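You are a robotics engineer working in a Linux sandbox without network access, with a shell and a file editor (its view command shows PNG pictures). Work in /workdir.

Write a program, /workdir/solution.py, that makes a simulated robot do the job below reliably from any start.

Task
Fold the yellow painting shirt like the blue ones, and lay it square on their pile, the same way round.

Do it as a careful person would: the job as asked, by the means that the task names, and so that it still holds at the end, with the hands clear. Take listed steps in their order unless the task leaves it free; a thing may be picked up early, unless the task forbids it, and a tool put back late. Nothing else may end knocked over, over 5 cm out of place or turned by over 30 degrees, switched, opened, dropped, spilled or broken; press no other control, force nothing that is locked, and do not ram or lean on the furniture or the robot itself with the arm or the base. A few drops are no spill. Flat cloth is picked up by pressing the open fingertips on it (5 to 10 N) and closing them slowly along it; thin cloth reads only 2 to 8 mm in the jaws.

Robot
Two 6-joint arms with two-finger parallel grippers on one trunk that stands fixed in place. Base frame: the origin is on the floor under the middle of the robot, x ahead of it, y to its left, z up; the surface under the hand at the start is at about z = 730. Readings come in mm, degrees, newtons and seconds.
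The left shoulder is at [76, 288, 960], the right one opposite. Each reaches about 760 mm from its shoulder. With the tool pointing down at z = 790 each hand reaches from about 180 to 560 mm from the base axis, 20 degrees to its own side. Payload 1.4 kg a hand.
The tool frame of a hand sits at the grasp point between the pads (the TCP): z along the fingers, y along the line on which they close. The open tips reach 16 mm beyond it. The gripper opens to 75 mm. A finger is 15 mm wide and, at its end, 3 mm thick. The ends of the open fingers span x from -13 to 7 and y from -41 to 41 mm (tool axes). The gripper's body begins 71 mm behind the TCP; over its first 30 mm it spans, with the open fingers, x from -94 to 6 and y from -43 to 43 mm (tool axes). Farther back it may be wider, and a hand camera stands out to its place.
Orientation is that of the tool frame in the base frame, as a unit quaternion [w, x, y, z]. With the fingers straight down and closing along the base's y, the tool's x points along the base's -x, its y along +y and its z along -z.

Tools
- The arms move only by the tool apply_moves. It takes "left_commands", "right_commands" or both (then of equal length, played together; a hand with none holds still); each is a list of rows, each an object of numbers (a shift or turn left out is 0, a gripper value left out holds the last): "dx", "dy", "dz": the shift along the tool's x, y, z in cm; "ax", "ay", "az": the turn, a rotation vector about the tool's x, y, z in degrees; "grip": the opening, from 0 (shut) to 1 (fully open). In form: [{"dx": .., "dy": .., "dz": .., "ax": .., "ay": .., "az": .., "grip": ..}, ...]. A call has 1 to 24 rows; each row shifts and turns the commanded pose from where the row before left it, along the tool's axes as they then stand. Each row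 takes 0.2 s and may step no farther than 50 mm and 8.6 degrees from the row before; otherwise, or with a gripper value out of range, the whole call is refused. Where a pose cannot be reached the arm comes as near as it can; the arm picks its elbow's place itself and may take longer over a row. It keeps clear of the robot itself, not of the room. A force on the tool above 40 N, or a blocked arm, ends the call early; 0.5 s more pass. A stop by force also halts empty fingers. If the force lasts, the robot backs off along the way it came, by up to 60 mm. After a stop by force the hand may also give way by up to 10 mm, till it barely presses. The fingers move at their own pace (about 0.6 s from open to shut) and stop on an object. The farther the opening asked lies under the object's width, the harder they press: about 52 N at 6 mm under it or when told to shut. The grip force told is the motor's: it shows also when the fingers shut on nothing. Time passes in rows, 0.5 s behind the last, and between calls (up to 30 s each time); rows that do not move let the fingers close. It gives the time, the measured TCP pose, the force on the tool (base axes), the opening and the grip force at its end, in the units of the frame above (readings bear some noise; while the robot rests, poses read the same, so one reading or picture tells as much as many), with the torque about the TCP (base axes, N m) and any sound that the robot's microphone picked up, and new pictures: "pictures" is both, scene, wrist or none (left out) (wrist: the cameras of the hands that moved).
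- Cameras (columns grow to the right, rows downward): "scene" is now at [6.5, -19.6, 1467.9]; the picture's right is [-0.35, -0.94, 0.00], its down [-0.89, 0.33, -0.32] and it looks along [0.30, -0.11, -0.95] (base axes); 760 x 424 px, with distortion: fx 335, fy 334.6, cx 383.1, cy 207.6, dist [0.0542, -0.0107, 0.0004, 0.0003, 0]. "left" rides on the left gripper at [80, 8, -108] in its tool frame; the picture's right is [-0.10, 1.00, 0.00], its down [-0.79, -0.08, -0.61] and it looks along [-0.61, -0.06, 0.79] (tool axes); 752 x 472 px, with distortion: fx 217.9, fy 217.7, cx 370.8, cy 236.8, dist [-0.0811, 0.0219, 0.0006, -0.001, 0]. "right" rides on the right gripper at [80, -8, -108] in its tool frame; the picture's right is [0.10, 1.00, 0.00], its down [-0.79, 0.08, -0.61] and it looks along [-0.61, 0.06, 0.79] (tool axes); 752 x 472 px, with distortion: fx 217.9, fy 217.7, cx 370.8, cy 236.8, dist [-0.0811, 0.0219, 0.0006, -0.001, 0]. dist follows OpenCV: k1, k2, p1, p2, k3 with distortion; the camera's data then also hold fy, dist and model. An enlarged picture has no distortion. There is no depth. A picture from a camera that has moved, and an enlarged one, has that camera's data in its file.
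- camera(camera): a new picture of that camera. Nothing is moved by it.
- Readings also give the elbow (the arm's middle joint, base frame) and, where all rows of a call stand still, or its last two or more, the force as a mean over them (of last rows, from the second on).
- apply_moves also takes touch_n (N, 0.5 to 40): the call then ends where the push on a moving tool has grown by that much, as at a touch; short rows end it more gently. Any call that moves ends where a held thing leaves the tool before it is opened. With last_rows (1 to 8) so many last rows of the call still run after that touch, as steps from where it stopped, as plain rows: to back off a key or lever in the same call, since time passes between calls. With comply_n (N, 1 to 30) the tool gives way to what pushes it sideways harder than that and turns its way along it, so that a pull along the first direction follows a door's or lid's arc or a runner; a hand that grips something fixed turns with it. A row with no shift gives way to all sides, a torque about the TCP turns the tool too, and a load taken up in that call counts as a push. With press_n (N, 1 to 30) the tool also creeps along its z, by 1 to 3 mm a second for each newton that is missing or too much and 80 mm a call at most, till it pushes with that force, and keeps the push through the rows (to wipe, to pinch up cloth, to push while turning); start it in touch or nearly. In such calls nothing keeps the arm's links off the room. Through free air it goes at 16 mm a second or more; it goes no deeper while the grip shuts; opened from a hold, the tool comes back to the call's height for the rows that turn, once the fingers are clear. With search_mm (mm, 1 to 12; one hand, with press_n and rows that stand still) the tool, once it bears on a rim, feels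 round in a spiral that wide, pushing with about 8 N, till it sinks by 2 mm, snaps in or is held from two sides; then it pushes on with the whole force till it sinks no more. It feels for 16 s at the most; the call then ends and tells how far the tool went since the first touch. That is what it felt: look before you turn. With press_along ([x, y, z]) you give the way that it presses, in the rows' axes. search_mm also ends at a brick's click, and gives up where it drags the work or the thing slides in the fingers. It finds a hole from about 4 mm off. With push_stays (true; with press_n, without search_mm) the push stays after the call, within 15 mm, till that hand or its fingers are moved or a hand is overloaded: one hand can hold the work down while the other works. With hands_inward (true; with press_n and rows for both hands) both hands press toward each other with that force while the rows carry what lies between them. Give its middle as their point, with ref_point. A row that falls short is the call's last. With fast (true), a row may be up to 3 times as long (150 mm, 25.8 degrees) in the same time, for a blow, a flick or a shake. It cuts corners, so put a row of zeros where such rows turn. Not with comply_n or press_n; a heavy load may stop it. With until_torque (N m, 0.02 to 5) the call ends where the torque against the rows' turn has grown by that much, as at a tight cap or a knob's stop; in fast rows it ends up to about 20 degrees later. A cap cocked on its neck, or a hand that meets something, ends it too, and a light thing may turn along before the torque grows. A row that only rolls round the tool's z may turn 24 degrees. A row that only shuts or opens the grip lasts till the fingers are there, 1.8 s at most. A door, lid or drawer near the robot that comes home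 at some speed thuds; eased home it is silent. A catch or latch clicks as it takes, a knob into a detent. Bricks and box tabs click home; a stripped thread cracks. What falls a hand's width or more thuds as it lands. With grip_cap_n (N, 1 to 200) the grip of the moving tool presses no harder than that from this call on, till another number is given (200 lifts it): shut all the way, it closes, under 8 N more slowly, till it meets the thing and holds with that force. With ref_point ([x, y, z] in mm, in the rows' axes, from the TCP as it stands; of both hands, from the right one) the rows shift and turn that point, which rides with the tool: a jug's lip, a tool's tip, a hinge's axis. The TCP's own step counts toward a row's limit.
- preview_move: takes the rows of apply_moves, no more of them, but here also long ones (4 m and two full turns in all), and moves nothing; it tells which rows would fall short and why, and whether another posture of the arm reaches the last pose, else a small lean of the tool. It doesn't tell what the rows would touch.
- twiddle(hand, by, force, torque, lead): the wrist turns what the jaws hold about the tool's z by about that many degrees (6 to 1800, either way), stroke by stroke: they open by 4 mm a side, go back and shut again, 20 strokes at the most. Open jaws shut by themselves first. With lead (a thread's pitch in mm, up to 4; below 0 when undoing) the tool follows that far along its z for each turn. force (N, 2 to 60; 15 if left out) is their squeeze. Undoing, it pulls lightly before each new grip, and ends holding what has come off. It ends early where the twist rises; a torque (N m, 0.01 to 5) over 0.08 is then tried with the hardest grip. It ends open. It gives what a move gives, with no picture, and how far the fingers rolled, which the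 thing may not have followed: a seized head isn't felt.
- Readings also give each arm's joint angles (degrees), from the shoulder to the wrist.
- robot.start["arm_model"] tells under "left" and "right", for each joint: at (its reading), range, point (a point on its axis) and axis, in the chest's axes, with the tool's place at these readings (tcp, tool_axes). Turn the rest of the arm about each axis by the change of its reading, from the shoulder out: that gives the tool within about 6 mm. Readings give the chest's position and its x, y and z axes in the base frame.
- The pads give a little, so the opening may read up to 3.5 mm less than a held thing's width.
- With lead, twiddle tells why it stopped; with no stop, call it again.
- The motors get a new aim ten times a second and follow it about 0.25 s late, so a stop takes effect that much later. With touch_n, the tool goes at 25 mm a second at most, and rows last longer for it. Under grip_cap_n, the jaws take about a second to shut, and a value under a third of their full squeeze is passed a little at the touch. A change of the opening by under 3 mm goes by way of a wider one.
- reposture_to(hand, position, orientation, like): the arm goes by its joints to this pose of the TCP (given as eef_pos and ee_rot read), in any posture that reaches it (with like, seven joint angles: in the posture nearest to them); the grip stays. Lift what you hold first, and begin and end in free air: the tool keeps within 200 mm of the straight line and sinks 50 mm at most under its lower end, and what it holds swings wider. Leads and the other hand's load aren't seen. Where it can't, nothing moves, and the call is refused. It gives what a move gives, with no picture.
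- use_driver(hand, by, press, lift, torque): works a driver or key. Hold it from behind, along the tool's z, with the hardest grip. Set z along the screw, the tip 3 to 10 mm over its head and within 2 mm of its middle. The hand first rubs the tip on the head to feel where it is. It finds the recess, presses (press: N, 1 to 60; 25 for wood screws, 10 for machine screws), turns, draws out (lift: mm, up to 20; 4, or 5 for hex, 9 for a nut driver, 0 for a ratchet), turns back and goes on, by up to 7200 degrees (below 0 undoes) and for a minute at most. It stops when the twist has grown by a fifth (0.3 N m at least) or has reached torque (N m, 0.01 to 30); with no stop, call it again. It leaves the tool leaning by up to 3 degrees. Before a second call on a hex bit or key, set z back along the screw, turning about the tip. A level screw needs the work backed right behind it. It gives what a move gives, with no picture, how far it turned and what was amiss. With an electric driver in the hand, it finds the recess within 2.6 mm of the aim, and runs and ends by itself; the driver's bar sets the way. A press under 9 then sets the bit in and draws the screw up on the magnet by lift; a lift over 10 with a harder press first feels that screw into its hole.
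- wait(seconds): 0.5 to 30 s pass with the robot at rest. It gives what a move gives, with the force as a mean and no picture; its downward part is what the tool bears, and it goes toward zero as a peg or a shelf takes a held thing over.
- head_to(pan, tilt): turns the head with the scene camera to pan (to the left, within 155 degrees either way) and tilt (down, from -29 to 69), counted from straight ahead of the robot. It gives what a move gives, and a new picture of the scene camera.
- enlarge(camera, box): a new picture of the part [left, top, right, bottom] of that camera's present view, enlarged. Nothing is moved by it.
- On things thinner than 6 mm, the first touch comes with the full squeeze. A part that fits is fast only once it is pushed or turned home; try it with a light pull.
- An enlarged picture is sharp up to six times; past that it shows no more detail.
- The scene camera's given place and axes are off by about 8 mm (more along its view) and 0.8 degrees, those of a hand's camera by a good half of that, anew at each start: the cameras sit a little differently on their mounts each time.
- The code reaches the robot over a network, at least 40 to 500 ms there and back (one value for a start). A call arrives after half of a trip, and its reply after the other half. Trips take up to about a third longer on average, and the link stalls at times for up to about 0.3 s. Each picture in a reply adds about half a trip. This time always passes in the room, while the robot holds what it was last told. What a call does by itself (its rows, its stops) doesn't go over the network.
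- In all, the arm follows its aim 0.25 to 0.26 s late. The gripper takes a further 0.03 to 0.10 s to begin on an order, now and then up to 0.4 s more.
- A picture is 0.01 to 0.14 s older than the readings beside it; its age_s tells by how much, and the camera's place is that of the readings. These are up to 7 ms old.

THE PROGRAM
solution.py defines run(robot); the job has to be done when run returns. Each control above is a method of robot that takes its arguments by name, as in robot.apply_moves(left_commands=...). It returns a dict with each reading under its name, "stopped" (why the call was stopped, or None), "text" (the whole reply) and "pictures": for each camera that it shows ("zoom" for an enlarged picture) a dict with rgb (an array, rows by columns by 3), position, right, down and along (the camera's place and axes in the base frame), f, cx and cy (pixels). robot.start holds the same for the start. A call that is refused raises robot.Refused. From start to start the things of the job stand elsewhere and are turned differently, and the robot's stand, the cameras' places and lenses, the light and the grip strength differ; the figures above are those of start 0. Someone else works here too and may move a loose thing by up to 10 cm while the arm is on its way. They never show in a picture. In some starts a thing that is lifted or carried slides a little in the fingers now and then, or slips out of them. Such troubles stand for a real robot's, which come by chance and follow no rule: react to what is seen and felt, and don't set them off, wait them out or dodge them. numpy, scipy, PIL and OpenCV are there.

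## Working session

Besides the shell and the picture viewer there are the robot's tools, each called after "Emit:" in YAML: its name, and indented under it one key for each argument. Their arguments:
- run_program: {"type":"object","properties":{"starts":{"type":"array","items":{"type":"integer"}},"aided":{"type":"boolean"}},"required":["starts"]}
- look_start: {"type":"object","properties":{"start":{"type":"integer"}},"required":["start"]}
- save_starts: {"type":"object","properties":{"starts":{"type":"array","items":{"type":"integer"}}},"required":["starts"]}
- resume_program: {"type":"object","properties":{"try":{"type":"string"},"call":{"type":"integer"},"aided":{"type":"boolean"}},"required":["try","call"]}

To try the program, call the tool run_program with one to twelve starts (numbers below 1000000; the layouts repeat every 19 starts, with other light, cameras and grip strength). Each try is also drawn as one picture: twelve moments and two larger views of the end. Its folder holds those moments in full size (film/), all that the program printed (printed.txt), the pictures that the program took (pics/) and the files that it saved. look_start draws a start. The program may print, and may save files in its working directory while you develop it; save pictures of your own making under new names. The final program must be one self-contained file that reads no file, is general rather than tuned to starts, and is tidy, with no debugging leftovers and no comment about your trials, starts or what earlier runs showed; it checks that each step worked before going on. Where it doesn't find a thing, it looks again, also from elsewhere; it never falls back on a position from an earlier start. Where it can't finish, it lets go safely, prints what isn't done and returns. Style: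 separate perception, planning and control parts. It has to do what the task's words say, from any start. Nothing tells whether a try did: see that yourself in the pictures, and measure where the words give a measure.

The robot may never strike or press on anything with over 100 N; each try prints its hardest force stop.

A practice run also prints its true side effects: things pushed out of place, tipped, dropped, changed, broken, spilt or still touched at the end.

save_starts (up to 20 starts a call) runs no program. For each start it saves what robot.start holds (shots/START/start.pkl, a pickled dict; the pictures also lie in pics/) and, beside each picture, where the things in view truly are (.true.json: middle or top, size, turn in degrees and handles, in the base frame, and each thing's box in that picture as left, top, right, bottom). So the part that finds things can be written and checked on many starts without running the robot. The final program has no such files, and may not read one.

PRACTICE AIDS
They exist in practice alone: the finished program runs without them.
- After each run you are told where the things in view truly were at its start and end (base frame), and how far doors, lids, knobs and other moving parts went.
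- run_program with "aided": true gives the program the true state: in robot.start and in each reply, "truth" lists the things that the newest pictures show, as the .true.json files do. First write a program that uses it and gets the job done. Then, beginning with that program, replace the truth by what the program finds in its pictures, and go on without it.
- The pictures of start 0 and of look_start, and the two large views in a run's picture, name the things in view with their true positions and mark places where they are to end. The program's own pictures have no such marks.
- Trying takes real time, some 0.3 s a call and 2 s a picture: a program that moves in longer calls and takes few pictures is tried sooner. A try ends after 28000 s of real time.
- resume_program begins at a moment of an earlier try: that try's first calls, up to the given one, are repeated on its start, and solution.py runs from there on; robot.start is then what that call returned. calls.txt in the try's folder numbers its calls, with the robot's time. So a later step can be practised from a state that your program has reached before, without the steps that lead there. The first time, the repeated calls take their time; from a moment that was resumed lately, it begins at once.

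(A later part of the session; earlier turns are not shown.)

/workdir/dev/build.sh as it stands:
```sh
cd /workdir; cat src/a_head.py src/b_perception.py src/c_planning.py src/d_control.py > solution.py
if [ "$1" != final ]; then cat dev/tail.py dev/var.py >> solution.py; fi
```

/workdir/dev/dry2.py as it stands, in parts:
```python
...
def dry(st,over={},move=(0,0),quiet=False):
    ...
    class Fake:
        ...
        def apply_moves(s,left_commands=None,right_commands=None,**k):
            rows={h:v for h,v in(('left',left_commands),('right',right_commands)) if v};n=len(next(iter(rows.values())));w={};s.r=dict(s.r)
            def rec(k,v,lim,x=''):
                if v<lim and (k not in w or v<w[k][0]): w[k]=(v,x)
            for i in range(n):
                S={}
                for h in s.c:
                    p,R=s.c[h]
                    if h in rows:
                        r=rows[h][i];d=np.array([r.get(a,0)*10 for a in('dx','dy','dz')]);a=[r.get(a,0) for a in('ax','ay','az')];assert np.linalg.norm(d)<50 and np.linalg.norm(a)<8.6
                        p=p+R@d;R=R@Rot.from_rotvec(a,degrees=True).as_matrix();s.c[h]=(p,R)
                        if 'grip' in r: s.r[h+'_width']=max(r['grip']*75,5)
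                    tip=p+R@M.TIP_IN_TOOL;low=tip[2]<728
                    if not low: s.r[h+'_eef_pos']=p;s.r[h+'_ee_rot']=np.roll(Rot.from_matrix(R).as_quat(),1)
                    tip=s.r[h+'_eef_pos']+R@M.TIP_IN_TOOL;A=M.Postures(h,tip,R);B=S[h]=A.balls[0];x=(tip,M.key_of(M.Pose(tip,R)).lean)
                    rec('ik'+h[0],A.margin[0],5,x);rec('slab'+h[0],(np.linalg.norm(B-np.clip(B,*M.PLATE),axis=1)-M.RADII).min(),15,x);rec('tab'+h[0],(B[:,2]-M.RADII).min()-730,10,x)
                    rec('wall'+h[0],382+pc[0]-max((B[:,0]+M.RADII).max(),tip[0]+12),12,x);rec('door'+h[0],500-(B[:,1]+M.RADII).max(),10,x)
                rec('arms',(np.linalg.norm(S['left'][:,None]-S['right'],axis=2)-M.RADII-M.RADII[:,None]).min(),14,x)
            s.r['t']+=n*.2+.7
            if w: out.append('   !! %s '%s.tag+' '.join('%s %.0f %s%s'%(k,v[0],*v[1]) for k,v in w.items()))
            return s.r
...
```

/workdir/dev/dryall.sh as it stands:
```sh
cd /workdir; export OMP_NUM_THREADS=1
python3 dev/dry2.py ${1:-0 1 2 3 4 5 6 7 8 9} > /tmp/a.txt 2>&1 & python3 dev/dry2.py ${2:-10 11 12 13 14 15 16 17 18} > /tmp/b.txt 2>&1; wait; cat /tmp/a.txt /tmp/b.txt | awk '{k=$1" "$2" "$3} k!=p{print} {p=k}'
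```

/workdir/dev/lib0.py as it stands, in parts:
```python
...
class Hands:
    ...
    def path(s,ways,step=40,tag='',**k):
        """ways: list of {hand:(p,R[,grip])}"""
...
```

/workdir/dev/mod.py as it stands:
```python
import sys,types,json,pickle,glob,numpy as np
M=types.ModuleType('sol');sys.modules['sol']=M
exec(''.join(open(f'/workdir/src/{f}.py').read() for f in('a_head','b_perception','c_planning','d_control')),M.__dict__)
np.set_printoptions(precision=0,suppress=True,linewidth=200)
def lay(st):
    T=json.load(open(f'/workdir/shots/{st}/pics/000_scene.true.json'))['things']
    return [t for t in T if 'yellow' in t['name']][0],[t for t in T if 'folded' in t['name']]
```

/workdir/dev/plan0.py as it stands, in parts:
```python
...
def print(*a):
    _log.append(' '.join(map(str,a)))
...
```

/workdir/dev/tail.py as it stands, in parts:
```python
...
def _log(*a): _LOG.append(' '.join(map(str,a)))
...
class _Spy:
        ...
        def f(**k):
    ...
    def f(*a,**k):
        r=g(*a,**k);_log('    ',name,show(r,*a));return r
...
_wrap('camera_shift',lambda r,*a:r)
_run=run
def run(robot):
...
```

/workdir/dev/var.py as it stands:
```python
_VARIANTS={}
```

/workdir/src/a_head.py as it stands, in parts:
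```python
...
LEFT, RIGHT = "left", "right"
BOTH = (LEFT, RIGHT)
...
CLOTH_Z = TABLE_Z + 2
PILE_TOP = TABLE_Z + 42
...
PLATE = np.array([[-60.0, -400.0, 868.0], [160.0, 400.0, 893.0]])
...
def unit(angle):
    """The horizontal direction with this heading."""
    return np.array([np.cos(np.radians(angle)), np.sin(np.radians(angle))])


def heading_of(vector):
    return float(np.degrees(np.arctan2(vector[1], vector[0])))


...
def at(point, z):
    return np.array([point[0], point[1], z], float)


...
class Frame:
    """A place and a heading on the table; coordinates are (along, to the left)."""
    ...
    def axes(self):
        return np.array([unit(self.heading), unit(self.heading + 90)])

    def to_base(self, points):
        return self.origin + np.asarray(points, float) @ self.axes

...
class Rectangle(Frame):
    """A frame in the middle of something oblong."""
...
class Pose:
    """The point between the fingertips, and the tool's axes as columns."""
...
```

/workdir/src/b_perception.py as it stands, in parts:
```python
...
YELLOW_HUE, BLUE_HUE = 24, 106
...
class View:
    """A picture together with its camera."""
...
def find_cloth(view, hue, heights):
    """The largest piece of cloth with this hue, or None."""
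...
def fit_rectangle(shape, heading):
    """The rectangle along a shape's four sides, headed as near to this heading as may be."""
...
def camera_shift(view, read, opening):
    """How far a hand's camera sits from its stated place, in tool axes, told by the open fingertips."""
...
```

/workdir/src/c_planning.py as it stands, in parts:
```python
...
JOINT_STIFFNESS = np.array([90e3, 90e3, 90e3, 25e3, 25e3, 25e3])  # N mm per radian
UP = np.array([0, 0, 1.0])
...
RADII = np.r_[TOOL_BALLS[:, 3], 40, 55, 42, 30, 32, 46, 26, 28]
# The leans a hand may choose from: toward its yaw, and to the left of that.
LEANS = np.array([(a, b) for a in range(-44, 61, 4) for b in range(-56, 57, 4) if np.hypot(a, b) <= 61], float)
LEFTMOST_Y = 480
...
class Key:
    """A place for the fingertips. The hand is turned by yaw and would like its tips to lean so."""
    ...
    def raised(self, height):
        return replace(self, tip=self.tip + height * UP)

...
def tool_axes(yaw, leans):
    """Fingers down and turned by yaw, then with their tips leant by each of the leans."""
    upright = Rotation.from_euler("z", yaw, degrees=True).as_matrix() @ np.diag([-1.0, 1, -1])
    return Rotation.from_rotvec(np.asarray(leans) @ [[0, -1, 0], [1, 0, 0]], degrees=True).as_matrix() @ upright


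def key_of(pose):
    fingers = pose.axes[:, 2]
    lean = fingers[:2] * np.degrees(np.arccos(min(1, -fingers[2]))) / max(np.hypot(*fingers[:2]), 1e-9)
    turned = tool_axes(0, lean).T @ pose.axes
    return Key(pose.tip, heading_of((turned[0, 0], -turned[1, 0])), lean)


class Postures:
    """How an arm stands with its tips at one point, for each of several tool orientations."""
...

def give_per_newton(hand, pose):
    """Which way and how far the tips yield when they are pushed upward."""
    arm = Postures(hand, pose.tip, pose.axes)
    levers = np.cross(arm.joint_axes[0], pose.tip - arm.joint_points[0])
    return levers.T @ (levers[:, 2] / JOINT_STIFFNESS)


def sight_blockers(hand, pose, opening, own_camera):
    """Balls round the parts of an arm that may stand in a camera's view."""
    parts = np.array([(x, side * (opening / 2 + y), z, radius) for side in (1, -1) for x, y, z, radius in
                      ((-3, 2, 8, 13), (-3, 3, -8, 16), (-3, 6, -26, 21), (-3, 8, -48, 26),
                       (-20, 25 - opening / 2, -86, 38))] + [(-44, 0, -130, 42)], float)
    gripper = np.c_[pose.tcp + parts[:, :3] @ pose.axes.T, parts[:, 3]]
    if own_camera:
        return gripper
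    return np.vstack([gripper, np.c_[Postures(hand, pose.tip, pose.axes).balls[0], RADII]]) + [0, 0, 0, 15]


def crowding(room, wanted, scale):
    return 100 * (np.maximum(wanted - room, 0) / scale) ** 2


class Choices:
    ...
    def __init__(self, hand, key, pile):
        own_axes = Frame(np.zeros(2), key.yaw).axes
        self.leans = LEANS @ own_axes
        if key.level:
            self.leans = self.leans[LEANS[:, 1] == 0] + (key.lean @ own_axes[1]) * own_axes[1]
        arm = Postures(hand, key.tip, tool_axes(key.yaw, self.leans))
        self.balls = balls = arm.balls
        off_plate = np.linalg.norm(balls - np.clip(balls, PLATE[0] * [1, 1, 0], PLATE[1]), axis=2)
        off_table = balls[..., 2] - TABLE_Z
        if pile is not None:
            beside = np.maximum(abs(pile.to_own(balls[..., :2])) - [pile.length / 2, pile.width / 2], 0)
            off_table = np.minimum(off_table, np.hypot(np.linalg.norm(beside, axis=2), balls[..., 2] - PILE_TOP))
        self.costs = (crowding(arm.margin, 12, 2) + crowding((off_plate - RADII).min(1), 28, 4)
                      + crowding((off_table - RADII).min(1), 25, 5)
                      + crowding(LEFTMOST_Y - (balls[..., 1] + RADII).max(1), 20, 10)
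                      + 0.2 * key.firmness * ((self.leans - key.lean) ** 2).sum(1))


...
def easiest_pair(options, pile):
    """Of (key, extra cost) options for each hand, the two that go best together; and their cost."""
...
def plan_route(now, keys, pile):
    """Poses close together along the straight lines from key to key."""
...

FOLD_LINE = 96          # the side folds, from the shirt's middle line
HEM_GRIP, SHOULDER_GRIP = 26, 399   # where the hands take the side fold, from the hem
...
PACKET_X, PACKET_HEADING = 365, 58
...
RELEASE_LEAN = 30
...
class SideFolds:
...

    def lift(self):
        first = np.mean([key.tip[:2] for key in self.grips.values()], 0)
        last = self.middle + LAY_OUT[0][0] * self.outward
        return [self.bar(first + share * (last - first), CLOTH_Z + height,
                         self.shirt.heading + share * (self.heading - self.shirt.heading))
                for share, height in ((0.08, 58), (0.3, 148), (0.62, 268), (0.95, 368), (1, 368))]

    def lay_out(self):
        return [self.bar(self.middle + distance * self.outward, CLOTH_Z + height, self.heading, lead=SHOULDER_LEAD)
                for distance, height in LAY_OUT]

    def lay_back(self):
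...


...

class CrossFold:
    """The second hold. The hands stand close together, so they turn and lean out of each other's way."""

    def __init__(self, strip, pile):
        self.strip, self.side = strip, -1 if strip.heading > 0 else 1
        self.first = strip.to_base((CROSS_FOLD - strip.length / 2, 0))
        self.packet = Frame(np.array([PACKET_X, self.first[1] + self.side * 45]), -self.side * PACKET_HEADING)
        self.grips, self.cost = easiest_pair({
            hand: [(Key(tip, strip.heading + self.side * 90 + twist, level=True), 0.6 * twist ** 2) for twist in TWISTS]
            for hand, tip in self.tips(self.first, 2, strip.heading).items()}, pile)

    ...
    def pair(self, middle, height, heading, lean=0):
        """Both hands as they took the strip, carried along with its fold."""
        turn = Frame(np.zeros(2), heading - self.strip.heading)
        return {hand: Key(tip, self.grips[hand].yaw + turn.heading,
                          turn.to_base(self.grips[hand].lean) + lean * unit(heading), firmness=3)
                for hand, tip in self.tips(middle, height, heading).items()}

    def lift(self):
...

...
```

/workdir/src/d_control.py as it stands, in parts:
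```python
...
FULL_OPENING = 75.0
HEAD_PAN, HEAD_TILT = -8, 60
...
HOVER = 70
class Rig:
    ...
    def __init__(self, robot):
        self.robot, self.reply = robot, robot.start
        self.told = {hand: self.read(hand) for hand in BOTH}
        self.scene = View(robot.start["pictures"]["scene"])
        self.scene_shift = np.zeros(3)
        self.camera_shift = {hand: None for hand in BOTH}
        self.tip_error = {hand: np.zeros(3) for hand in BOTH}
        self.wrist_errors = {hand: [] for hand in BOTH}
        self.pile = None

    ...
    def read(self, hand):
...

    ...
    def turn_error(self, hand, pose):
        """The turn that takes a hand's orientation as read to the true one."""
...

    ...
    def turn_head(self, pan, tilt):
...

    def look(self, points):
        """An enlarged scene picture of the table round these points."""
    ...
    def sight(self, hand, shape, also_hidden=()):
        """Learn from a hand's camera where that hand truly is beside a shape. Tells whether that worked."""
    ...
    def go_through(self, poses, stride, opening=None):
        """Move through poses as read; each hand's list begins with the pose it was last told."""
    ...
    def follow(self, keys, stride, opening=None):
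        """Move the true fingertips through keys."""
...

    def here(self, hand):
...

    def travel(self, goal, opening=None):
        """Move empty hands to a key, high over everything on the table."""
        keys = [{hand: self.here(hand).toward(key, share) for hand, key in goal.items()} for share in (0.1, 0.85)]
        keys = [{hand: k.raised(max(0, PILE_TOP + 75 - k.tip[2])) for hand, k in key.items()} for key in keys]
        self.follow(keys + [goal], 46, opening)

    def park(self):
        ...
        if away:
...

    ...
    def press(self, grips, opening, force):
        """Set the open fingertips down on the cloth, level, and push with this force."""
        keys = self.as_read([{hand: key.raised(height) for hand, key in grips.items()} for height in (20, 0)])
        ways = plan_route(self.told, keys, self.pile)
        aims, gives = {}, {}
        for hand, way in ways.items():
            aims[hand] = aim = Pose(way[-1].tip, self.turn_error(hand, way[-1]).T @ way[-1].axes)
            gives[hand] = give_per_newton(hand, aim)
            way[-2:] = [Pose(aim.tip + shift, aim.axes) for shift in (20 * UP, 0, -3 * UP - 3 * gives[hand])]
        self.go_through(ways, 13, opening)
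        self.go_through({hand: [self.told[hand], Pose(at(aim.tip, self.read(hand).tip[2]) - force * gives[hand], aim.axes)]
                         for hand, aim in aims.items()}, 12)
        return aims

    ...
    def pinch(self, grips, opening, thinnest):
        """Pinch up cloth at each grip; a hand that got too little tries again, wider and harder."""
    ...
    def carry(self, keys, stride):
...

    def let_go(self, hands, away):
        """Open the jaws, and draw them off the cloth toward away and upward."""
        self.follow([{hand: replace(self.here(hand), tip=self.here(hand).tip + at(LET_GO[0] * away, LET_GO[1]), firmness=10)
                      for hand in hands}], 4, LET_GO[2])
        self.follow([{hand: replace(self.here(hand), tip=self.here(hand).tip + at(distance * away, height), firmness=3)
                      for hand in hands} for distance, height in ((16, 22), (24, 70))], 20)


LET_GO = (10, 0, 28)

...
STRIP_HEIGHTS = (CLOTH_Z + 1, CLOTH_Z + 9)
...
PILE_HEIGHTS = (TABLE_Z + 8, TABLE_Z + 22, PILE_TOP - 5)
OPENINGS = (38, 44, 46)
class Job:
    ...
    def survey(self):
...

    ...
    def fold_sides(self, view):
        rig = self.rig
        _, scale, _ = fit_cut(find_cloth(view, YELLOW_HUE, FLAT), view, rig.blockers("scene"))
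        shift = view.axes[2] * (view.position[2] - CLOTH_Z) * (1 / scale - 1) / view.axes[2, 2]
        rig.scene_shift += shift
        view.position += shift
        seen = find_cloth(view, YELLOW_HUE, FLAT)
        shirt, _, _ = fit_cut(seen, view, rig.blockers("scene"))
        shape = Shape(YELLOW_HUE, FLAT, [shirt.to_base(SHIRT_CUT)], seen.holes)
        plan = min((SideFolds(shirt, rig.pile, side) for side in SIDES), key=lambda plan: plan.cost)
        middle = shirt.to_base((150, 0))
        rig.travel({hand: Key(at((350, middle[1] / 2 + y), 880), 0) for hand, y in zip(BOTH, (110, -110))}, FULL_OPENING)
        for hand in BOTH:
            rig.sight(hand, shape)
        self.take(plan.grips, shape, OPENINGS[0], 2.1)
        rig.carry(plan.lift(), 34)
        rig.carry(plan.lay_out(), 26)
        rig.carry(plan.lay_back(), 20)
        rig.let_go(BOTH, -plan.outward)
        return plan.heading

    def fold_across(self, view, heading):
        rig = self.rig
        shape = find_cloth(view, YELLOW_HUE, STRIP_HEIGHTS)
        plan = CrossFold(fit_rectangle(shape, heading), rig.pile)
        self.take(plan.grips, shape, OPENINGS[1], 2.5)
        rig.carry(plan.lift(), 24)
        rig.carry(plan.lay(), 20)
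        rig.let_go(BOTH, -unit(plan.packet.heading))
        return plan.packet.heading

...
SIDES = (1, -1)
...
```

View /workdir/pics/m.png

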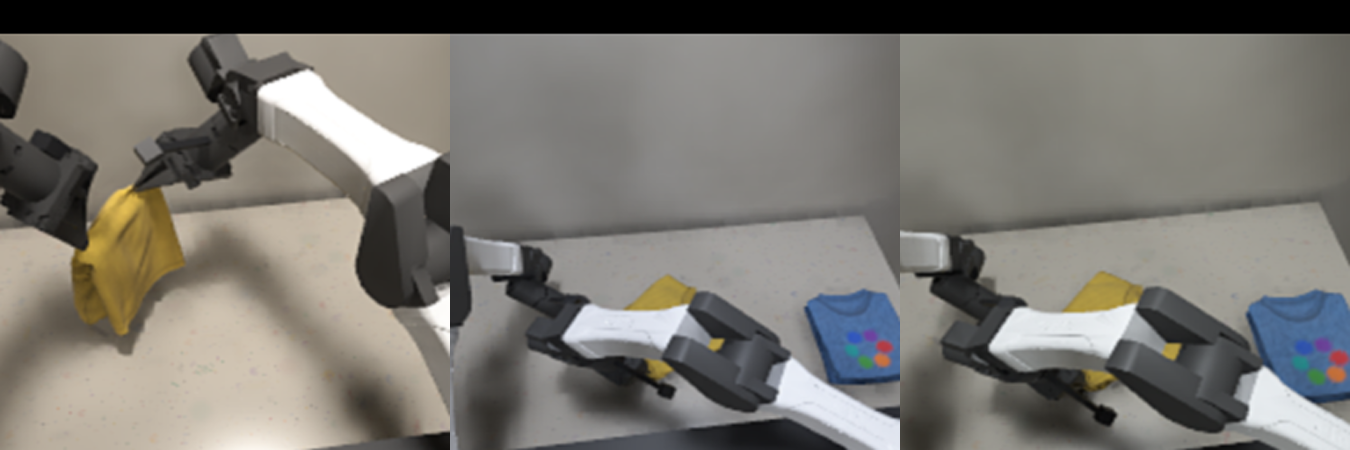

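```bash
cd /workdir && python3 - <<'EOF'
s=open('src/c_planning.py').read()
s=s.replace("LEANS = np.array([(a, b) for a in range(-44, 61, 4) for b in range(-56, 57, 4) if np.hypot(a, b) <= 61], float)",
"LEANS = np.array([(a, b) for a in range(-44, 85, 4) for b in range(-56, 57, 4) if np.hypot(a - 18, b) <= 67], float)")
s=s.replace("crowding((off_table - RADII).min(1), 25, 5)","crowding((off_table - RADII).min(1), 22, 4)")
a=s.index("    def lift(self):",s.index("class CrossFold"))
s=s[:a]+'''    def tow(self, pile):
        """Low over the table to the pile's far side, and in a curve onto it."""
        end = Frame(pile.to_base((PLACE_INSET - pile.length / 2, 0)), pile.heading)
        pivot = end.to_base((LAST_STRAIGHT, CURVE_RADIUS))
        to_first = self.first - pivot
        entry = heading_of(to_first) + np.degrees(np.arcsin(min(1, CURVE_RADIUS / np.linalg.norm(to_first))))
        curve = [(pivot + CURVE_RADIUS * unit(heading - 90), heading) for heading in np.linspace(entry, end.heading, 9)]
        way = [(self.first + share * (curve[0][0] - self.first), height,
                self.strip.heading + min(1, 1.3 * share) * (entry - self.strip.heading)) for share, height in ROLL_UNDER]
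        way += [(middle, np.interp(heading - end.heading, *CURVE_HEIGHTS), heading) for middle, heading in curve[1:]]
        return [self.pair(*place) for place in way] + [self.pair(end.origin, END_HEIGHT, end.heading, RELEASE_LEAN)]


PLACE_INSET = 2
LAST_STRAIGHT, CURVE_RADIUS = 30, 220
ROLL_UNDER = ((0.08, 60), (0.3, 90), (0.65, 90), (1, 90))
CURVE_HEIGHTS = ((0, 40, 70, 100), (78, 100, 105, 90))
END_HEIGHT = 68
'''
s=s.replace("        self.packet = Frame(np.array([PACKET_X, self.first[1] + self.side * 45]), -self.side * PACKET_HEADING)\n","")
s=s.replace("lean * unit(heading), firmness=3)","lean * unit(heading))")
open('src/c_planning.py','w').write(s)
s=open('src/d_control.py').read()
s=s.replace('''        self.scene = View(robot.start["pictures"]["scene"])
''','''        self.scene = None
''')
open('src/d_control.py','w').write(s)
EOF
cat > /tmp/t.py <<'EOF'
import sys;sys.path.insert(0,'/workdir/dev')
from mod import *
pile=M.Rectangle(np.array([352.,-483]),0,214,178)
c=M.CrossFold(M.Rectangle(np.array([378.,-63]),71.5,427,176),pile)
now={h:M.Pose(k.tip,M.tool_axes(k.yaw,k.lean)) for h,k in c.grips.items()}
W=M.plan_route(now,c.tow(pile),pile)
for l,r in zip(W['left'],W['right']):
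    o=[];B=[]
    for h,p in zip(M.BOTH,(l,r)):
        A=M.Postures(h,p.tip,p.axes);k=M.key_of(p);b=A.balls[0];B.append(b)
        o.append('%s y%4.0f %s m%.0f pl%.0f tb%.0f'%(p.tip,k.yaw,k.lean,A.margin[0],(np.linalg.norm(b-np.clip(b,*M.PLATE),axis=1)-M.RADII).min(),(b[:,2]-M.RADII).min()-730))
    print(' | '.join(o),'gap %.0f'%(np.linalg.norm(B[0][:,None]-B[1],axis=2)-M.RADII-M.RADII[:,None]).min())
EOF
python3 /tmp/t.py
```

```text
[313. -52. 734.] y -26 [ 7. -4.] m31 pl32 tb86 | [436. -94. 734.] y -42 [-24.  22.] m13 pl69 tb32 gap 26
[312. -57. 763.] y -22 [  7. -16.] m37 pl28 tb107 | [438. -89. 763.] y -38 [-23.  23.] m12 pl76 tb59 gap 24
[311. -61. 792.] y -18 [  4. -27.] m41 pl30 tb124 | [439. -84. 792.] y -34 [-19.  22.] m15 pl88 tb93 gap 25
[312. -74. 807.] y  -6 [  3. -41.] m46 pl28 tb117 | [439. -70. 807.] y -22 [-18.  20.] m11 pl87 tb113 gap 32
[312. -86. 822.] y   5 [  4. -40.] m45 pl36 tb132 | [439. -56. 822.] y -11 [-13.  19.] m14 pl95 tb139 gap 25
[320. -97. 822.] y  18 [  8. -39.] m45 pl40 tb127 | [432. -44. 822.] y   2 [-12.  16.] m12 pl92 tb145 gap 28
[ 327. -108.  822.] y  30 [ 18. -40.] m36 pl31 tb121 | [425. -32. 822.] y  14 [-12.  14.] m11 pl90 tb151 gap 27
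[ 335. -119.  822.] y  42 [ 26. -41.] m23 pl32 tb110 | [418. -19. 822.] y  26 [-11.  13.] m11 pl91 tb157 gap 25
[ 348. -125.  822.] y  55 [ 39. -42.] m13 pl30 tb91 | [407. -10. 822.] y  39 [-8.  9.] m14 pl97 tb166 gap 27
[ 362. -135.  822.] y  48 [ 42. -37.] m21 pl32 tb106 | [433. -28. 822.] y  32 [-4.  7.] m12 pl93 tb169 gap 26
[ 375. -146.  822.] y  42 [ 43. -36.] m28 pl41 tb106 | [458. -47. 822.] y  26 [-2. 13.] m15 pl100 tb166 gap 25
[ 389. -156.  822.] y  36 [ 39. -41.] m33 pl56 tb106 | [483. -66. 822.] y  20 [-0. 13.] m12 pl95 tb166 gap 25
[ 399. -170.  822.] y  29 [ 34. -45.] m38 pl69 tb106 | [501. -92. 822.] y  13 [ 0. 16.] m12 pl96 tb163 gap 29
[ 408. -184.  822.] y  23 [ 28. -45.] m37 pl86 tb113 | [ 518. -118.  822.] y   7 [ 2. 20.] m12 pl96 tb159 gap 27
[ 418. -198.  822.] y  17 [ 23. -48.] m33 pl102 tb113 | [ 536. -144.  822.] y   1 [ 4. 20.] m11 pl94 tb159 gap 27
[ 422. -215.  823.] y  10 [ 17. -50.] m27 pl103 tb114 | [ 544. -175.  823.] y  -6 [ 6. 19.] m13 pl98 tb159 gap 27
[ 427. -232.  823.] y   4 [ 15. -51.] m23 pl95 tb114 | [ 553. -205.  823.] y -12 [ 8. 19.] m14 pl100 tb160 gap 30
[ 431. -248.  824.] y  -2 [ 18. -57.] m23 pl91 tb106 | [ 561. -236.  824.] y -18 [ 9. 14.] m12 pl98 tb165 gap 26
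[ 430. -265.  827.] y  -9 [ 24. -52.] m22 pl91 tb99 | [ 558. -267.  827.] y -25 [ 8. 18.] m12 pl96 tb164 gap 27
[ 429. -282.  831.] y -15 [ 37. -47.] m21 pl91 tb78 | [ 556. -299.  831.] y -31 [ 8. 14.] m11 pl97 tb171 gap 25
[ 428. -299.  834.] y -22 [ 40. -41.] m13 pl79 tb80 | [ 554. -330.  834.] y -38 [10. 13.] m13 pl100 tb174 gap 25
[ 421. -315.  834.] y -28 [ 40. -44.] m12 pl74 tb72 | [ 542. -359.  834.] y -44 [ 8. 14.] m12 pl98 tb169 gap 40
[ 414. -331.  835.] y -34 [ 38. -50.] m12 pl72 tb61 | [ 529. -388.  835.] y -50 [ 7. 16.] m12 pl95 tb164 gap 59
[ 407. -347.  835.] y -41 [ 38. -54.] m11 pl66 tb52 | [ 517. -417.  835.] y -57 [ 6. 13.] m12 pl95 tb168 gap 71
[ 396. -359.  834.] y -47 [ 38. -58.] m11 pl64 tb41 | [ 496. -440.  834.] y -63 [ 5. 16.] m13 pl97 tb160 gap 89
[ 384. -372.  832.] y -53 [ 36. -63.] m12 pl61 tb30 | [ 474. -464.  832.] y -69 [ 6. 19.] m14 pl97 tb152 gap 108
[ 373. -385.  831.] y -60 [ 35. -68.] m12 pl57 tb19 | [ 453. -487.  831.] y -76 [ 7. 22.] m12 pl96 tb144 gap 128
[ 358. -393.  828.] y -66 [ 31. -70.] m11 pl54 tb15 | [ 426. -502.  828.] y -82 [ 9. 25.] m14 pl101 tb133 gap 130
[ 343. -401.  824.] y -73 [ 29. -66.] m7 pl49 tb22 | [ 398. -517.  824.] y -89 [ 7. 24.] m16 pl106 tb133 gap 122
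[ 328. -409.  821.] y -79 [ 26. -68.] m7 pl44 tb18 | [ 370. -532.  821.] y -95 [10. 27.] m16 pl106 tb122 gap 123
[ 311. -412.  817.] y -85 [ 22. -70.] m9 pl32 tb13 | [ 339. -538.  817.] y-101 [10. 31.] m14 pl106 tb113 gap 123
[ 294. -415.  814.] y -92 [ 18. -69.] m8 pl28 tb18 | [ 308. -543.  814.] y-108 [14. 29.] m19 pl114 tb109 gap 127
[ 277. -418.  810.] y -98 [ 10. -70.] m9 pl26 tb15 | [ 277. -548.  810.] y-114 [18. 31.] m20 pl115 tb98 gap 135
[ 247. -418.  800.] y -98 [  3. -65.] m5 pl24 tb19 | [ 247. -548.  800.] y-114 [27. 32.] m24 pl114 tb74 gap 132
```

```bash
cd /workdir && python3 - <<'EOF'
s=open('src/c_planning.py').read()
a=s.index("def give_per_newton");b=s.index("def sight_blockers")
s=s[:a]+'''def pushing(hand, pose, force):
    """The pose to ask for so that the soft arm stands at this pose and pushes down with this force."""
    arm = Postures(hand, pose.tip, pose.axes)
    levers = np.cross(arm.joint_axes[0], pose.tip - arm.joint_points[0])
    turns = -force * levers[:, 2] / JOINT_STIFFNESS
    return Pose(pose.tip + turns @ levers, Rotation.from_rotvec(turns @ arm.joint_axes[0]).as_matrix() @ pose.axes)


'''+s[b:]
a=s.index("FOLD_LINE = 96")
s=s[:a]+'''FOLD_LINE = 93          # the side folds, from the shirt's middle line
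HEM_GRIPS, SHOULDER_GRIPS = (26, 36, 46), (399, 389)   # where the hands may take it, from the hem
TWISTS = range(-40, 41, 8)                             # how far the jaws may stand askew to a fold
STRIP_HEADING = 90      # the strip is made across the table, with its hem toward the pile
STRIP_X = {1: 395, -1: 470}
STRIP_FROM_PILE = 420
CROSS_FOLD = 203        # from the hem; the longer half, with the collar, covers the shorter
CROSS_GRIP_INSET = 23   # from the strip's edges
RELEASE_LEAN = 30

# The way of the held side fold, as (distance from the strip's middle line, height, lead). The sleeve
# drags more than the hem, so its hand leads.
LAY_OUT = ((-115, 345, 14), (-30, 262, 14), (70, 170, 20), (190, 80, 30), (238, 50, 34))
LAY_BACK = ((215, 105, 34), (160, 155, 30), (95, 160, 26), (45, 104, 24), (0, 54, 22), (-50, 38, 20), (-92, 16, 20))


class SideFolds:
    """The first hold: on the shirt's left fold with side 1, on its right fold with side -1."""

    def __init__(self, shirt, pile, side):
        self.shirt, self.side = shirt, side
        self.outward = unit(STRIP_HEADING - side * 90)
        self.middle = np.array([STRIP_X[side], pile.origin[1] + STRIP_FROM_PILE])
        self.grips, self.cost = easiest_pair({
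            hand: [(Key(at(shirt.to_base((along, side * FOLD_LINE)), CLOTH_Z), shirt.heading + twist, level=True),
                    0.3 * twist ** 2 + (along - places[0]) ** 2) for along in places for twist in TWISTS]
            for hand, places in ((LEFT, SHOULDER_GRIPS), (RIGHT, HEM_GRIPS))}, pile)

    def bar(self, middle, height, heading, lean=0, lead=0):
        """Both hands with the fold taut between them."""
        half = np.linalg.norm(self.grips[LEFT].tip - self.grips[RIGHT].tip) / 2
        heading -= self.side * np.degrees(lead / 2 / half)
        return {hand: Key(at(middle + end * half * unit(heading), CLOTH_Z + height), heading - 18, lean * self.outward)
                for hand, end in zip(BOTH, (1, -1))}

    def lift(self):
        first = np.mean([key.tip[:2] for key in self.grips.values()], 0)
        last = self.middle + LAY_OUT[0][0] * self.outward
        return [self.bar(first + share * (last - first), height,
                         self.shirt.heading + share * (STRIP_HEADING - self.shirt.heading))
                for share, height in ((0.08, 58), (0.3, 148), (0.62, 268), (0.95, 368), (1, 368))]

    def lay(self, way, lean=0):
        return [self.bar(self.middle + distance * self.outward, height, STRIP_HEADING, lean, lead)
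                for distance, height, lead in way]


class CrossFold:
    """The second hold. The hands stand close together, so they turn and lean out of each other's way."""

    def __init__(self, strip, pile):
        self.strip, self.pile = strip, pile
        self.first = strip.to_base((CROSS_FOLD - strip.length / 2, 0))
        self.grips, self.cost = easiest_pair({
            hand: [(Key(tip, strip.heading - 90 + twist, level=True), 0.6 * twist ** 2) for twist in TWISTS]
            for hand, tip in self.tips(self.first, 2, strip.heading).items()}, pile)

    def tips(self, middle, height, heading):
        to_left = (self.strip.width / 2 - CROSS_GRIP_INSET) * unit(heading + 90)
        return {LEFT: at(middle + to_left, CLOTH_Z + height), RIGHT: at(middle - to_left, CLOTH_Z + height)}

    def pair(self, middle, height, heading, lean=0):
        """Both hands as they took the strip, carried along with its fold."""
        turn = Frame(np.zeros(2), heading - self.strip.heading)
        return {hand: Key(tip, self.grips[hand].yaw + turn.heading,
                          turn.to_base(self.grips[hand].lean) + lean * unit(heading))
                for hand, tip in self.tips(middle, height, heading).items()}

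    def tow(self):
        """Low over the table to the pile's far side, and in a curve onto it."""
        end = Frame(self.pile.to_base((PLACE_INSET - self.pile.length / 2, 0)), self.pile.heading)
        pivot = end.to_base((LAST_STRAIGHT, CURVE_RADIUS))
        to_first = self.first - pivot
        entry = heading_of(to_first) + np.degrees(np.arcsin(min(1, CURVE_RADIUS / np.linalg.norm(to_first))))
        curve = [(pivot + CURVE_RADIUS * unit(heading - 90), heading) for heading in np.linspace(entry, end.heading, 9)]
        way = [(self.first + share * (curve[0][0] - self.first), height * TOW_HEIGHT,
                self.strip.heading + share * (curve[1][1] - self.strip.heading)) for share, height in ROLL_UNDER]
        way += [(middle, np.interp(heading - end.heading, (0, 40, 70, 100), (78, 100, 105, TOW_HEIGHT)), heading)
                for middle, heading in curve[1:]]
        return [self.pair(*place) for place in way] + [self.pair(end.origin, END_HEIGHT, end.heading, RELEASE_LEAN)]


PLACE_INSET = 2
LAST_STRAIGHT, CURVE_RADIUS = 40, 200
ROLL_UNDER = ((0.08, 0.65), (0.3, 1), (0.65, 1), (1, 1))
TOW_HEIGHT = 90
END_HEIGHT = 68
'''
open('src/c_planning.py','w').write(s)

s=open('src/d_control.py').read()
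a=s.index("        aims, gives = {}, {}");b=s.index("        return aims")
s=s[:a]+'''        aims = {hand: Pose(way[-1].tip, self.turn_error(hand, way[-1]).T @ way[-1].axes) for hand, way in ways.items()}
        for hand, aim in aims.items():
            ways[hand][-2:] = [Pose(aim.tip + 20 * UP, aim.axes), aim, pushing(hand, Pose(aim.tip - 3 * UP, aim.axes), 3)]
        self.go_through(ways, 13, opening)
        self.go_through({hand: [self.told[hand], pushing(hand, Pose(at(aim.tip, self.read(hand).tip[2]), aim.axes), force)]
                         for hand, aim in aims.items()}, 12)
'''+s[b:]
s=s.replace('''        keys = [{hand: k.raised(max(0, PILE_TOP + 75 - k.tip[2])) for hand, k in key.items()} for key in keys]
''','''        near_plate = min(k.tip[0] for key in keys for k in key.values()) < PLATE[1, 0] + 60
        height = PLATE[1, 2] + 45 if near_plate else PILE_TOP + 90
        keys = [{hand: k.raised(max(0, height - k.tip[2])) for hand, k in key.items()} for key in keys]
''').replace("for share in (0.1, 0.85)]","for share in (0.03, 0.88)]")
s=s.replace('''        rig.carry(plan.lay_out(), 26)
        rig.carry(plan.lay_back(), 20)
        rig.let_go(BOTH, -plan.outward)
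        return plan.heading
''','''        rig.carry(plan.lay(LAY_OUT), 26)
        rig.carry(plan.lay(LAY_BACK, RELEASE_LEAN), 20)
        rig.let_go(BOTH, -plan.outward)
''')
a=s.index("    def fold_across");b=s.index("SIDES = ")
s=s[:a]+'''    def fold_across(self, view):
        rig = self.rig
        shape = find_cloth(view, YELLOW_HUE, STRIP_HEIGHTS)
        blue = find_cloth(rig.look(rig.pile.origin + [[-130], [130]]), BLUE_HUE, PILE_HEIGHTS)
        pile = fit_rectangle(blue, 0)
        rig.travel({RIGHT: Key(at(pile.origin, 900), -40)}, FULL_OPENING)
        before = rig.tip_error[RIGHT]
        rig.sight(RIGHT, blue)
        at_pile, rig.tip_error[RIGHT] = rig.tip_error[RIGHT], before
        plan = CrossFold(fit_rectangle(shape, STRIP_HEADING), pile)
        self.take(plan.grips, shape, OPENINGS[1], 2.5)
        pile.origin = pile.origin + (rig.tip_error[RIGHT] - at_pile)[:2]
        way = plan.tow()
        for part in (way[:3], way[3:5], way[5:8], way[8:10], way[10:]):
            rig.carry(part, 22)
            rig.look(part[-1][RIGHT].tip[:2] + [[-200, -120], [260, 340]])
        rig.let_go(BOTH, -unit(pile.heading))

    def run(self):
        self.rig.turn_head(HEAD_PAN, HEAD_TILT)
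        if "pictures" in self.rig.robot.start and self.rig.robot.start["t"] < 1:
            self.fold_sides(self.survey())
        self.fold_across(self.survey())
        self.rig.park()
        self.rig.look(self.rig.pile.origin + [[-170], [170]])


'''+s[b:]
open('src/d_control.py','w').write(s)

s=open('dev/tail.py').read()
s=s.replace("_run=run","""_survey=Job.survey
_STATE=None
def _s(self,*a):
    global _STATE
    r=self.rig
    if _STATE: r.scene_shift=np.array(_STATE[0]);r.camera_shift,r.tip_error=[dict(zip(BOTH,map(np.array,v))) for v in _STATE[1:3]];r.wrist_errors={h:[np.array(v)] for h,v in zip(BOTH,_STATE[3])};_STATE=None
    v=_survey(self,*a)
    if r.wrist_errors[LEFT] and r.wrist_errors[RIGHT]:
        try: _log('_STATE=',[r.scene_shift.round(1).tolist(),[r.camera_shift[h].round(1).tolist() for h in BOTH],[r.tip_error[h].round(1).tolist() for h in BOTH],[np.mean(r.wrist_errors[h],0).round(3).tolist() for h in BOTH]])
        except Exception: pass
    return v
Job.survey=_s
_run=run""")
open('dev/tail.py','w').write(s)
EOF
cat > dev/dryflow.py <<'EOF'
plans=[SideFolds(shirt,pile,s) for s in SIDES];plan=min(plans,key=lambda p:p.cost)
out.append('side %d costs %s twist %s'%(plan.side,[int(p.cost) for p in plans],[int(round(k.yaw-shirt.heading)) for k in plan.grips.values()]))
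def take(g): rig.travel({h:k.raised(HOVER) for h,k in g.items()},40);rig.pinch(g,40,2)
def leans(): out[0]+=' '+' '.join(str(key_of(rig.told[h]).lean) for h in BOTH)
f.tag='park';rig.park()
f.tag='look';rig.travel({hand: Key(at((350, shirt.origin[1] / 2 + y), 880), 0) for hand, y in zip(BOTH, (110, -110))})
f.tag='take1';take(plan.grips)
f.tag='lift';rig.carry(plan.lift(),34);f.tag='out';rig.carry(plan.lay(LAY_OUT),26);leans();f.tag='back';rig.carry(plan.lay(LAY_BACK,RELEASE_LEAN),20);leans()
f.tag='letgo1';rig.let_go(BOTH,-plan.outward);f.tag='park1';rig.park()
f.tag='pile';rig.travel({RIGHT: Key(at(pile.origin, 900), -40)})
c=CrossFold(Rectangle(plan.middle,STRIP_HEADING,428,182),pile);out[0]+=' X%d %s'%(c.cost,[(int(k.yaw-STRIP_HEADING+90),k.lean.round().tolist()) for k in c.grips.values()])
f.tag='take2';take(c.grips);f.tag='tow';rig.carry(c.tow(),22);leans()
f.tag='letgo2';rig.let_go(BOTH,-unit(0));f.tag='park2';rig.park()
EOF
sed -i "s/tip=s.r\[h+'_eef_pos'\]+R@M.TIP_IN_TOOL;A=/A=/" dev/dry2.py; sh dev/dryall.sh "0 3 5 10" "8 13 17 12"
```

```text
== 0 t63 cpu15 side 1 costs [677, 6698] twist [0, 16] [27.  1.] [18.  1.] [30.  1.] [22.  0.] X1678 [(24, [15.0, 7.0]), (-40, [-9.0, 8.0])] [-17. -69.] [22.  8.]
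   !! lift arms 2 [205.  -6. 756.][-36.  -5.]
   !! take2 arms 4 [460. -81. 812.][-11.  10.]
   !! tow ikl 2 [ 198. -415.  800.][-17. -69.]
   !! letgo2 ikl 2 [ 195. -415.  800.][-19. -70.]
   !! letgo2 slabl -4 [ 167. -415.  851.][-19. -74.]
   !! park2 slabl -27 [ 165. -407.  893.][ -8. -64.] ikl 4 [ 166. -402.  907.][ -4. -59.]
== 3 t63 cpu15 side 1 costs [464, 9901] twist [-16, -16] [25. -2.] [16. -3.] [30.  1.] [22.  0.] X1678 [(24, [15.0, 7.0]), (-40, [-9.0, 8.0])] [  4. -68.] [22.  8.]
   !! take1 tabl 2 [633. 109. 688.][29. -9.]
   !! take2 arms 4 [461. -81. 813.][-11.  10.]
   !! park2 slabl 11 [ 215. -401.  912.][-22. -76.]
== 5 t64 cpu15 side 1 costs [732, 824] twist [0, -40] [23.  3.] [21.  8.] [27.  3.] [22.  0.] X1853 [(-40, [28.0, -23.0]), (24, [29.0, 13.0])] [ -2. -46.] [ 27. -32.]
== 10 t64 cpu16 side -1 costs [955, 521] twist [-8, -16] [-12.   3.] [0. 0.] [-1. -4.] [ 9. 18.] X991 [(-8, [40.0, -6.0]), (24, [33.0, 15.0])] [-11. -51.] [ -2. -36.]
   !! take1 tabl 3 [574.  -9. 690.][29. -8.]
   !! take2 tabl 6 [384.  89. 708.][36. -4.] tabr 7 [517.  60. 694.][28. 11.]
== 8 t63 cpu15 side 1 costs [409, 915] twist [0, -24] [23.  3.] [21.  8.] [27.  3.] [22.  0.] X1853 [(-40, [28.0, -23.0]), (24, [29.0, 13.0])] [-18. -53.] [ -1. -27.]
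== 13 t64 cpu16 side -1 costs [2551, 502] twist [0, 0] [-12.   3.] [0. 0.] [-1. -4.] [ 9. 18.] X991 [(-8, [40.0, -6.0]), (24, [33.0, 15.0])] [-22. -41.] [ 2. 14.]
   !! take1 tabr 8 [206.  80. 717.][-35.  -0.] arms 13 [206.  80. 717.][-35.  -0.]
   !! take2 tabl 6 [384.  89. 708.][36. -4.] tabr 7 [517.  60. 694.][28. 11.]
== 17 t64 cpu16 side -1 costs [11092, 416] twist [-16, -8] [-12.   3.] [0. 0.] [-1. -4.] [ 9. 18.] X991 [(-8, [40.0, -6.0]), (24, [33.0, 15.0])] [-11. -51.] [ -2. -36.]
   !! take1 tabl 4 [597.  63. 691.][ 28. -10.]
   !! take2 tabl 6 [384.  89. 708.][36. -4.] tabr 7 [517.  60. 694.][28. 11.]
== 12 t62 cpu15 side 1 costs [380, 8131] twist [0, 8] [25. -2.] [16. -3.] [30.  1.] [22.  0.] X1678 [(24, [15.0, 7.0]), (-40, [-9.0, 8.0])] [  4. -68.] [22.  8.]
   !! take2 arms 4 [461. -81. 813.][-11.  10.]
   !! park2 slabl 11 [ 215. -401.  912.][-22. -76.]
```

```bash
cd /workdir && cat > /tmp/t.py <<'EOF'
import sys;sys.path.insert(0,'/workdir/dev')
from mod import *
pile=M.Rectangle(np.array([352.,-483]),0,214,178)
for h in (60,70,80,90,105):
  for x in (390,420,450,480):
    o=[]
    for y in (-60,0,60,120):
        c=M.CrossFold(M.Rectangle(np.array([x,y*1.]),h,427,182),pile);o.append('%4d %s'%(c.cost,[int(k.yaw-h+90) for k in c.grips.values()]))
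    print(h,x,*o)
EOF
python3 /tmp/t.py
```

```text
60 390  179 [0, 0]  228 [0, -8]  474 [-8, -16]  784 [0, -32]
60 420  272 [0, 0]  393 [0, -16]  777 [0, -32]  902 [-8, 24]
60 450  434 [8, -8]  873 [0, -32]  902 [-8, 24]  902 [-8, 24]
60 480  902 [-8, 24]  902 [-8, 24]  902 [-8, 24]  994 [-8, 24]
70 390  495 [0, -16]  698 [0, -24] 1102 [-24, 16] 1091 [-24, 16]
70 420  441 [-8, 8]  816 [0, -32]  902 [-8, 24]  902 [-8, 24]
70 450  834 [16, -24]  948 [0, -24]  902 [-8, 24]  902 [-8, 24]
70 480  948 [0, -24]  948 [0, 24]  902 [-8, 24]  994 [-8, 24]
80 390  759 [0, -32] 1092 [0, -40] 1563 [-32, 16] 1483 [-32, 24]
80 420  976 [-16, 24] 1084 [-24, 16] 1070 [-16, 24] 1003 [-16, 16]
80 450  969 [8, -24]  969 [-8, 24]  948 [0, 24]  948 [0, 24]
80 480 1042 [-16, 24]  969 [-8, 24]  948 [0, 24] 1005 [-16, 16]
90 390 1619 [16, -40] 2095 [40, -40] 2122 [-40, 32] 2210 [-40, 40]
90 420 1242 [-24, 24] 1242 [-24, 24] 1188 [-24, 16] 1188 [-24, 16]
90 450  969 [8, -24] 1042 [-16, 24]  976 [-8, 24]  969 [-8, 24]
90 480 1042 [-16, 24] 1042 [-16, 24] 1042 [-16, 24] 1304 [-8, 32]
105 390 1666 [24, -32] 2145 [24, 40] 2420 [24, 40] 2236 [24, 40]
105 420 1169 [0, 32] 1183 [8, 32] 1196 [8, 32] 1840 [-24, 40]
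105 450 1051 [-8, 24] 1097 [0, 32] 1221 [-24, 24] 1284 [-24, 24]
105 480 1097 [0, 32] 1442 [-24, 32] 1352 [-24, 24] 1749 [-24, 32]
```

```bash
cd /workdir && python3 - <<'EOF'
s=open('src/c_planning.py').read()
s=s.replace("STRIP_HEADING = 90 ","STRIP_HEADING = 80 ").replace("{1: 395, -1: 470}","{1: 382, -1: 470}").replace("STRIP_FROM_PILE = 420","STRIP_FROM_PILE = 440")
s=s.replace("pile.origin[1] + STRIP_FROM_PILE])","max(0, pile.origin[1] + STRIP_FROM_PILE - 15 * side)])")
open('src/c_planning.py','w').write(s)
s=open('src/d_control.py').read()
a=s.index("        self.follow([{hand: replace(self.here(hand), tip=self.here(hand).tip + at(distance * away");b=s.index("LET_GO = ")
s=s[:a]+'''        self.follow([{hand: replace(self.here(hand), firmness=3,
                                    tip=self.here(hand).tip - back * self.told[hand].axes[:, 2] + height * UP)
                      for hand in hands} for back, height in ((22, 4), (35, 22), (45, 60))], 20)


'''+s[b:]
s=s.replace('''        keys = [{hand: k.raised(max(0, height - k.tip[2])) for hand, k in key.items()} for key in keys]
''','''        keys = [{hand: replace(k, tip=np.maximum(k.tip, (PLATE[1, 0] + 60, -np.inf, height))) for hand, k in key.items()}
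                for key in keys]
''')
open('src/d_control.py','w').write(s)
EOF
cat > dev/var.py <<'EOF'
_VARIANTS={0:{},3:dict(TOW_HEIGHT=130),5:dict(TOW_HEIGHT=60),8:{},13:{},17:dict(TOW_HEIGHT=130)}
EOF
sed -i "s/rec('tab'+h\[0\],(B\[:,2\]-M.RADII).min()-730,10,x)/rec('tab'+h[0],(B[:,2]-M.RADII).min()-730+50*low,10,x)/" dev/dry2.py; sh dev/dryall.sh "0 3 5" "8 13 17"; sh dev/build.sh
```

```text
== 0 t64 cpu15 side 1 costs [677, 6698] twist [0, 16] [30. -5.] [8. 4.] [30. -4.] [-4. -7.] X1273 [(-16, [4.0, -2.0]), (-40, [-18.0, 21.0])] [-19. -65.] [32. 20.]
   !! lift arms 3 [204.  -4. 756.][-36.  -5.]
   !! out walll 0 [664. 134. 782.][30. -5.]
   !! back walll 8 [657. 135. 800.][30. -5.]
   !! tow ikl 5 [ 198. -415.  800.][-19. -65.] slabl 12 [ 198. -415.  800.][-19. -65.] tabl 9 [ 198. -415.  800.][-19. -65.]
   !! letgo2 slabl 3 [ 188. -415.  800.][-19. -65.] tabl 9 [ 195. -415.  800.][-19. -65.]
== 3 t63 cpu15 side 1 costs [464, 9901] twist [-16, -16] [30. -5.] [8. 5.] [30. -4.] [-5. -1.] X1273 [(-16, [4.0, -2.0]), (-40, [-18.0, 21.0])] [  2. -67.] [32. 20.]
== 5 t64 cpu15 side 1 costs [732, 824] twist [0, -40] [29.  0.] [11.  2.] [30. -4.] [-5. -1.] X1643 [(-40, [23.0, -28.0]), (16, [36.0, 4.0])] [ -4. -49.] [ 25. -30.]
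== 8 t63 cpu15 side 1 costs [409, 915] twist [0, -24] [29.  0.] [11.  2.] [30. -4.] [-5. -1.] X1643 [(-40, [23.0, -28.0]), (16, [36.0, 4.0])] [-16. -50.] [  6. -36.]
== 13 t65 cpu15 side -1 costs [2551, 502] twist [0, 0] [0. 0.] [-9. -1.] [7. 6.] [ 1. 22.] X961 [(0, [39.0, -7.0]), (24, [35.0, 9.0])] [-20. -40.] [ 2. 14.]
   !! take1 arms 13 [206.  80. 717.][-35.  -0.]
== 17 t64 cpu15 side -1 costs [11092, 416] twist [-16, -8] [0. 0.] [-9. -1.] [7. 6.] [ 1. 22.] X961 [(0, [39.0, -7.0]), (24, [35.0, 9.0])] [ -8. -52.] [ -2. -36.]
```

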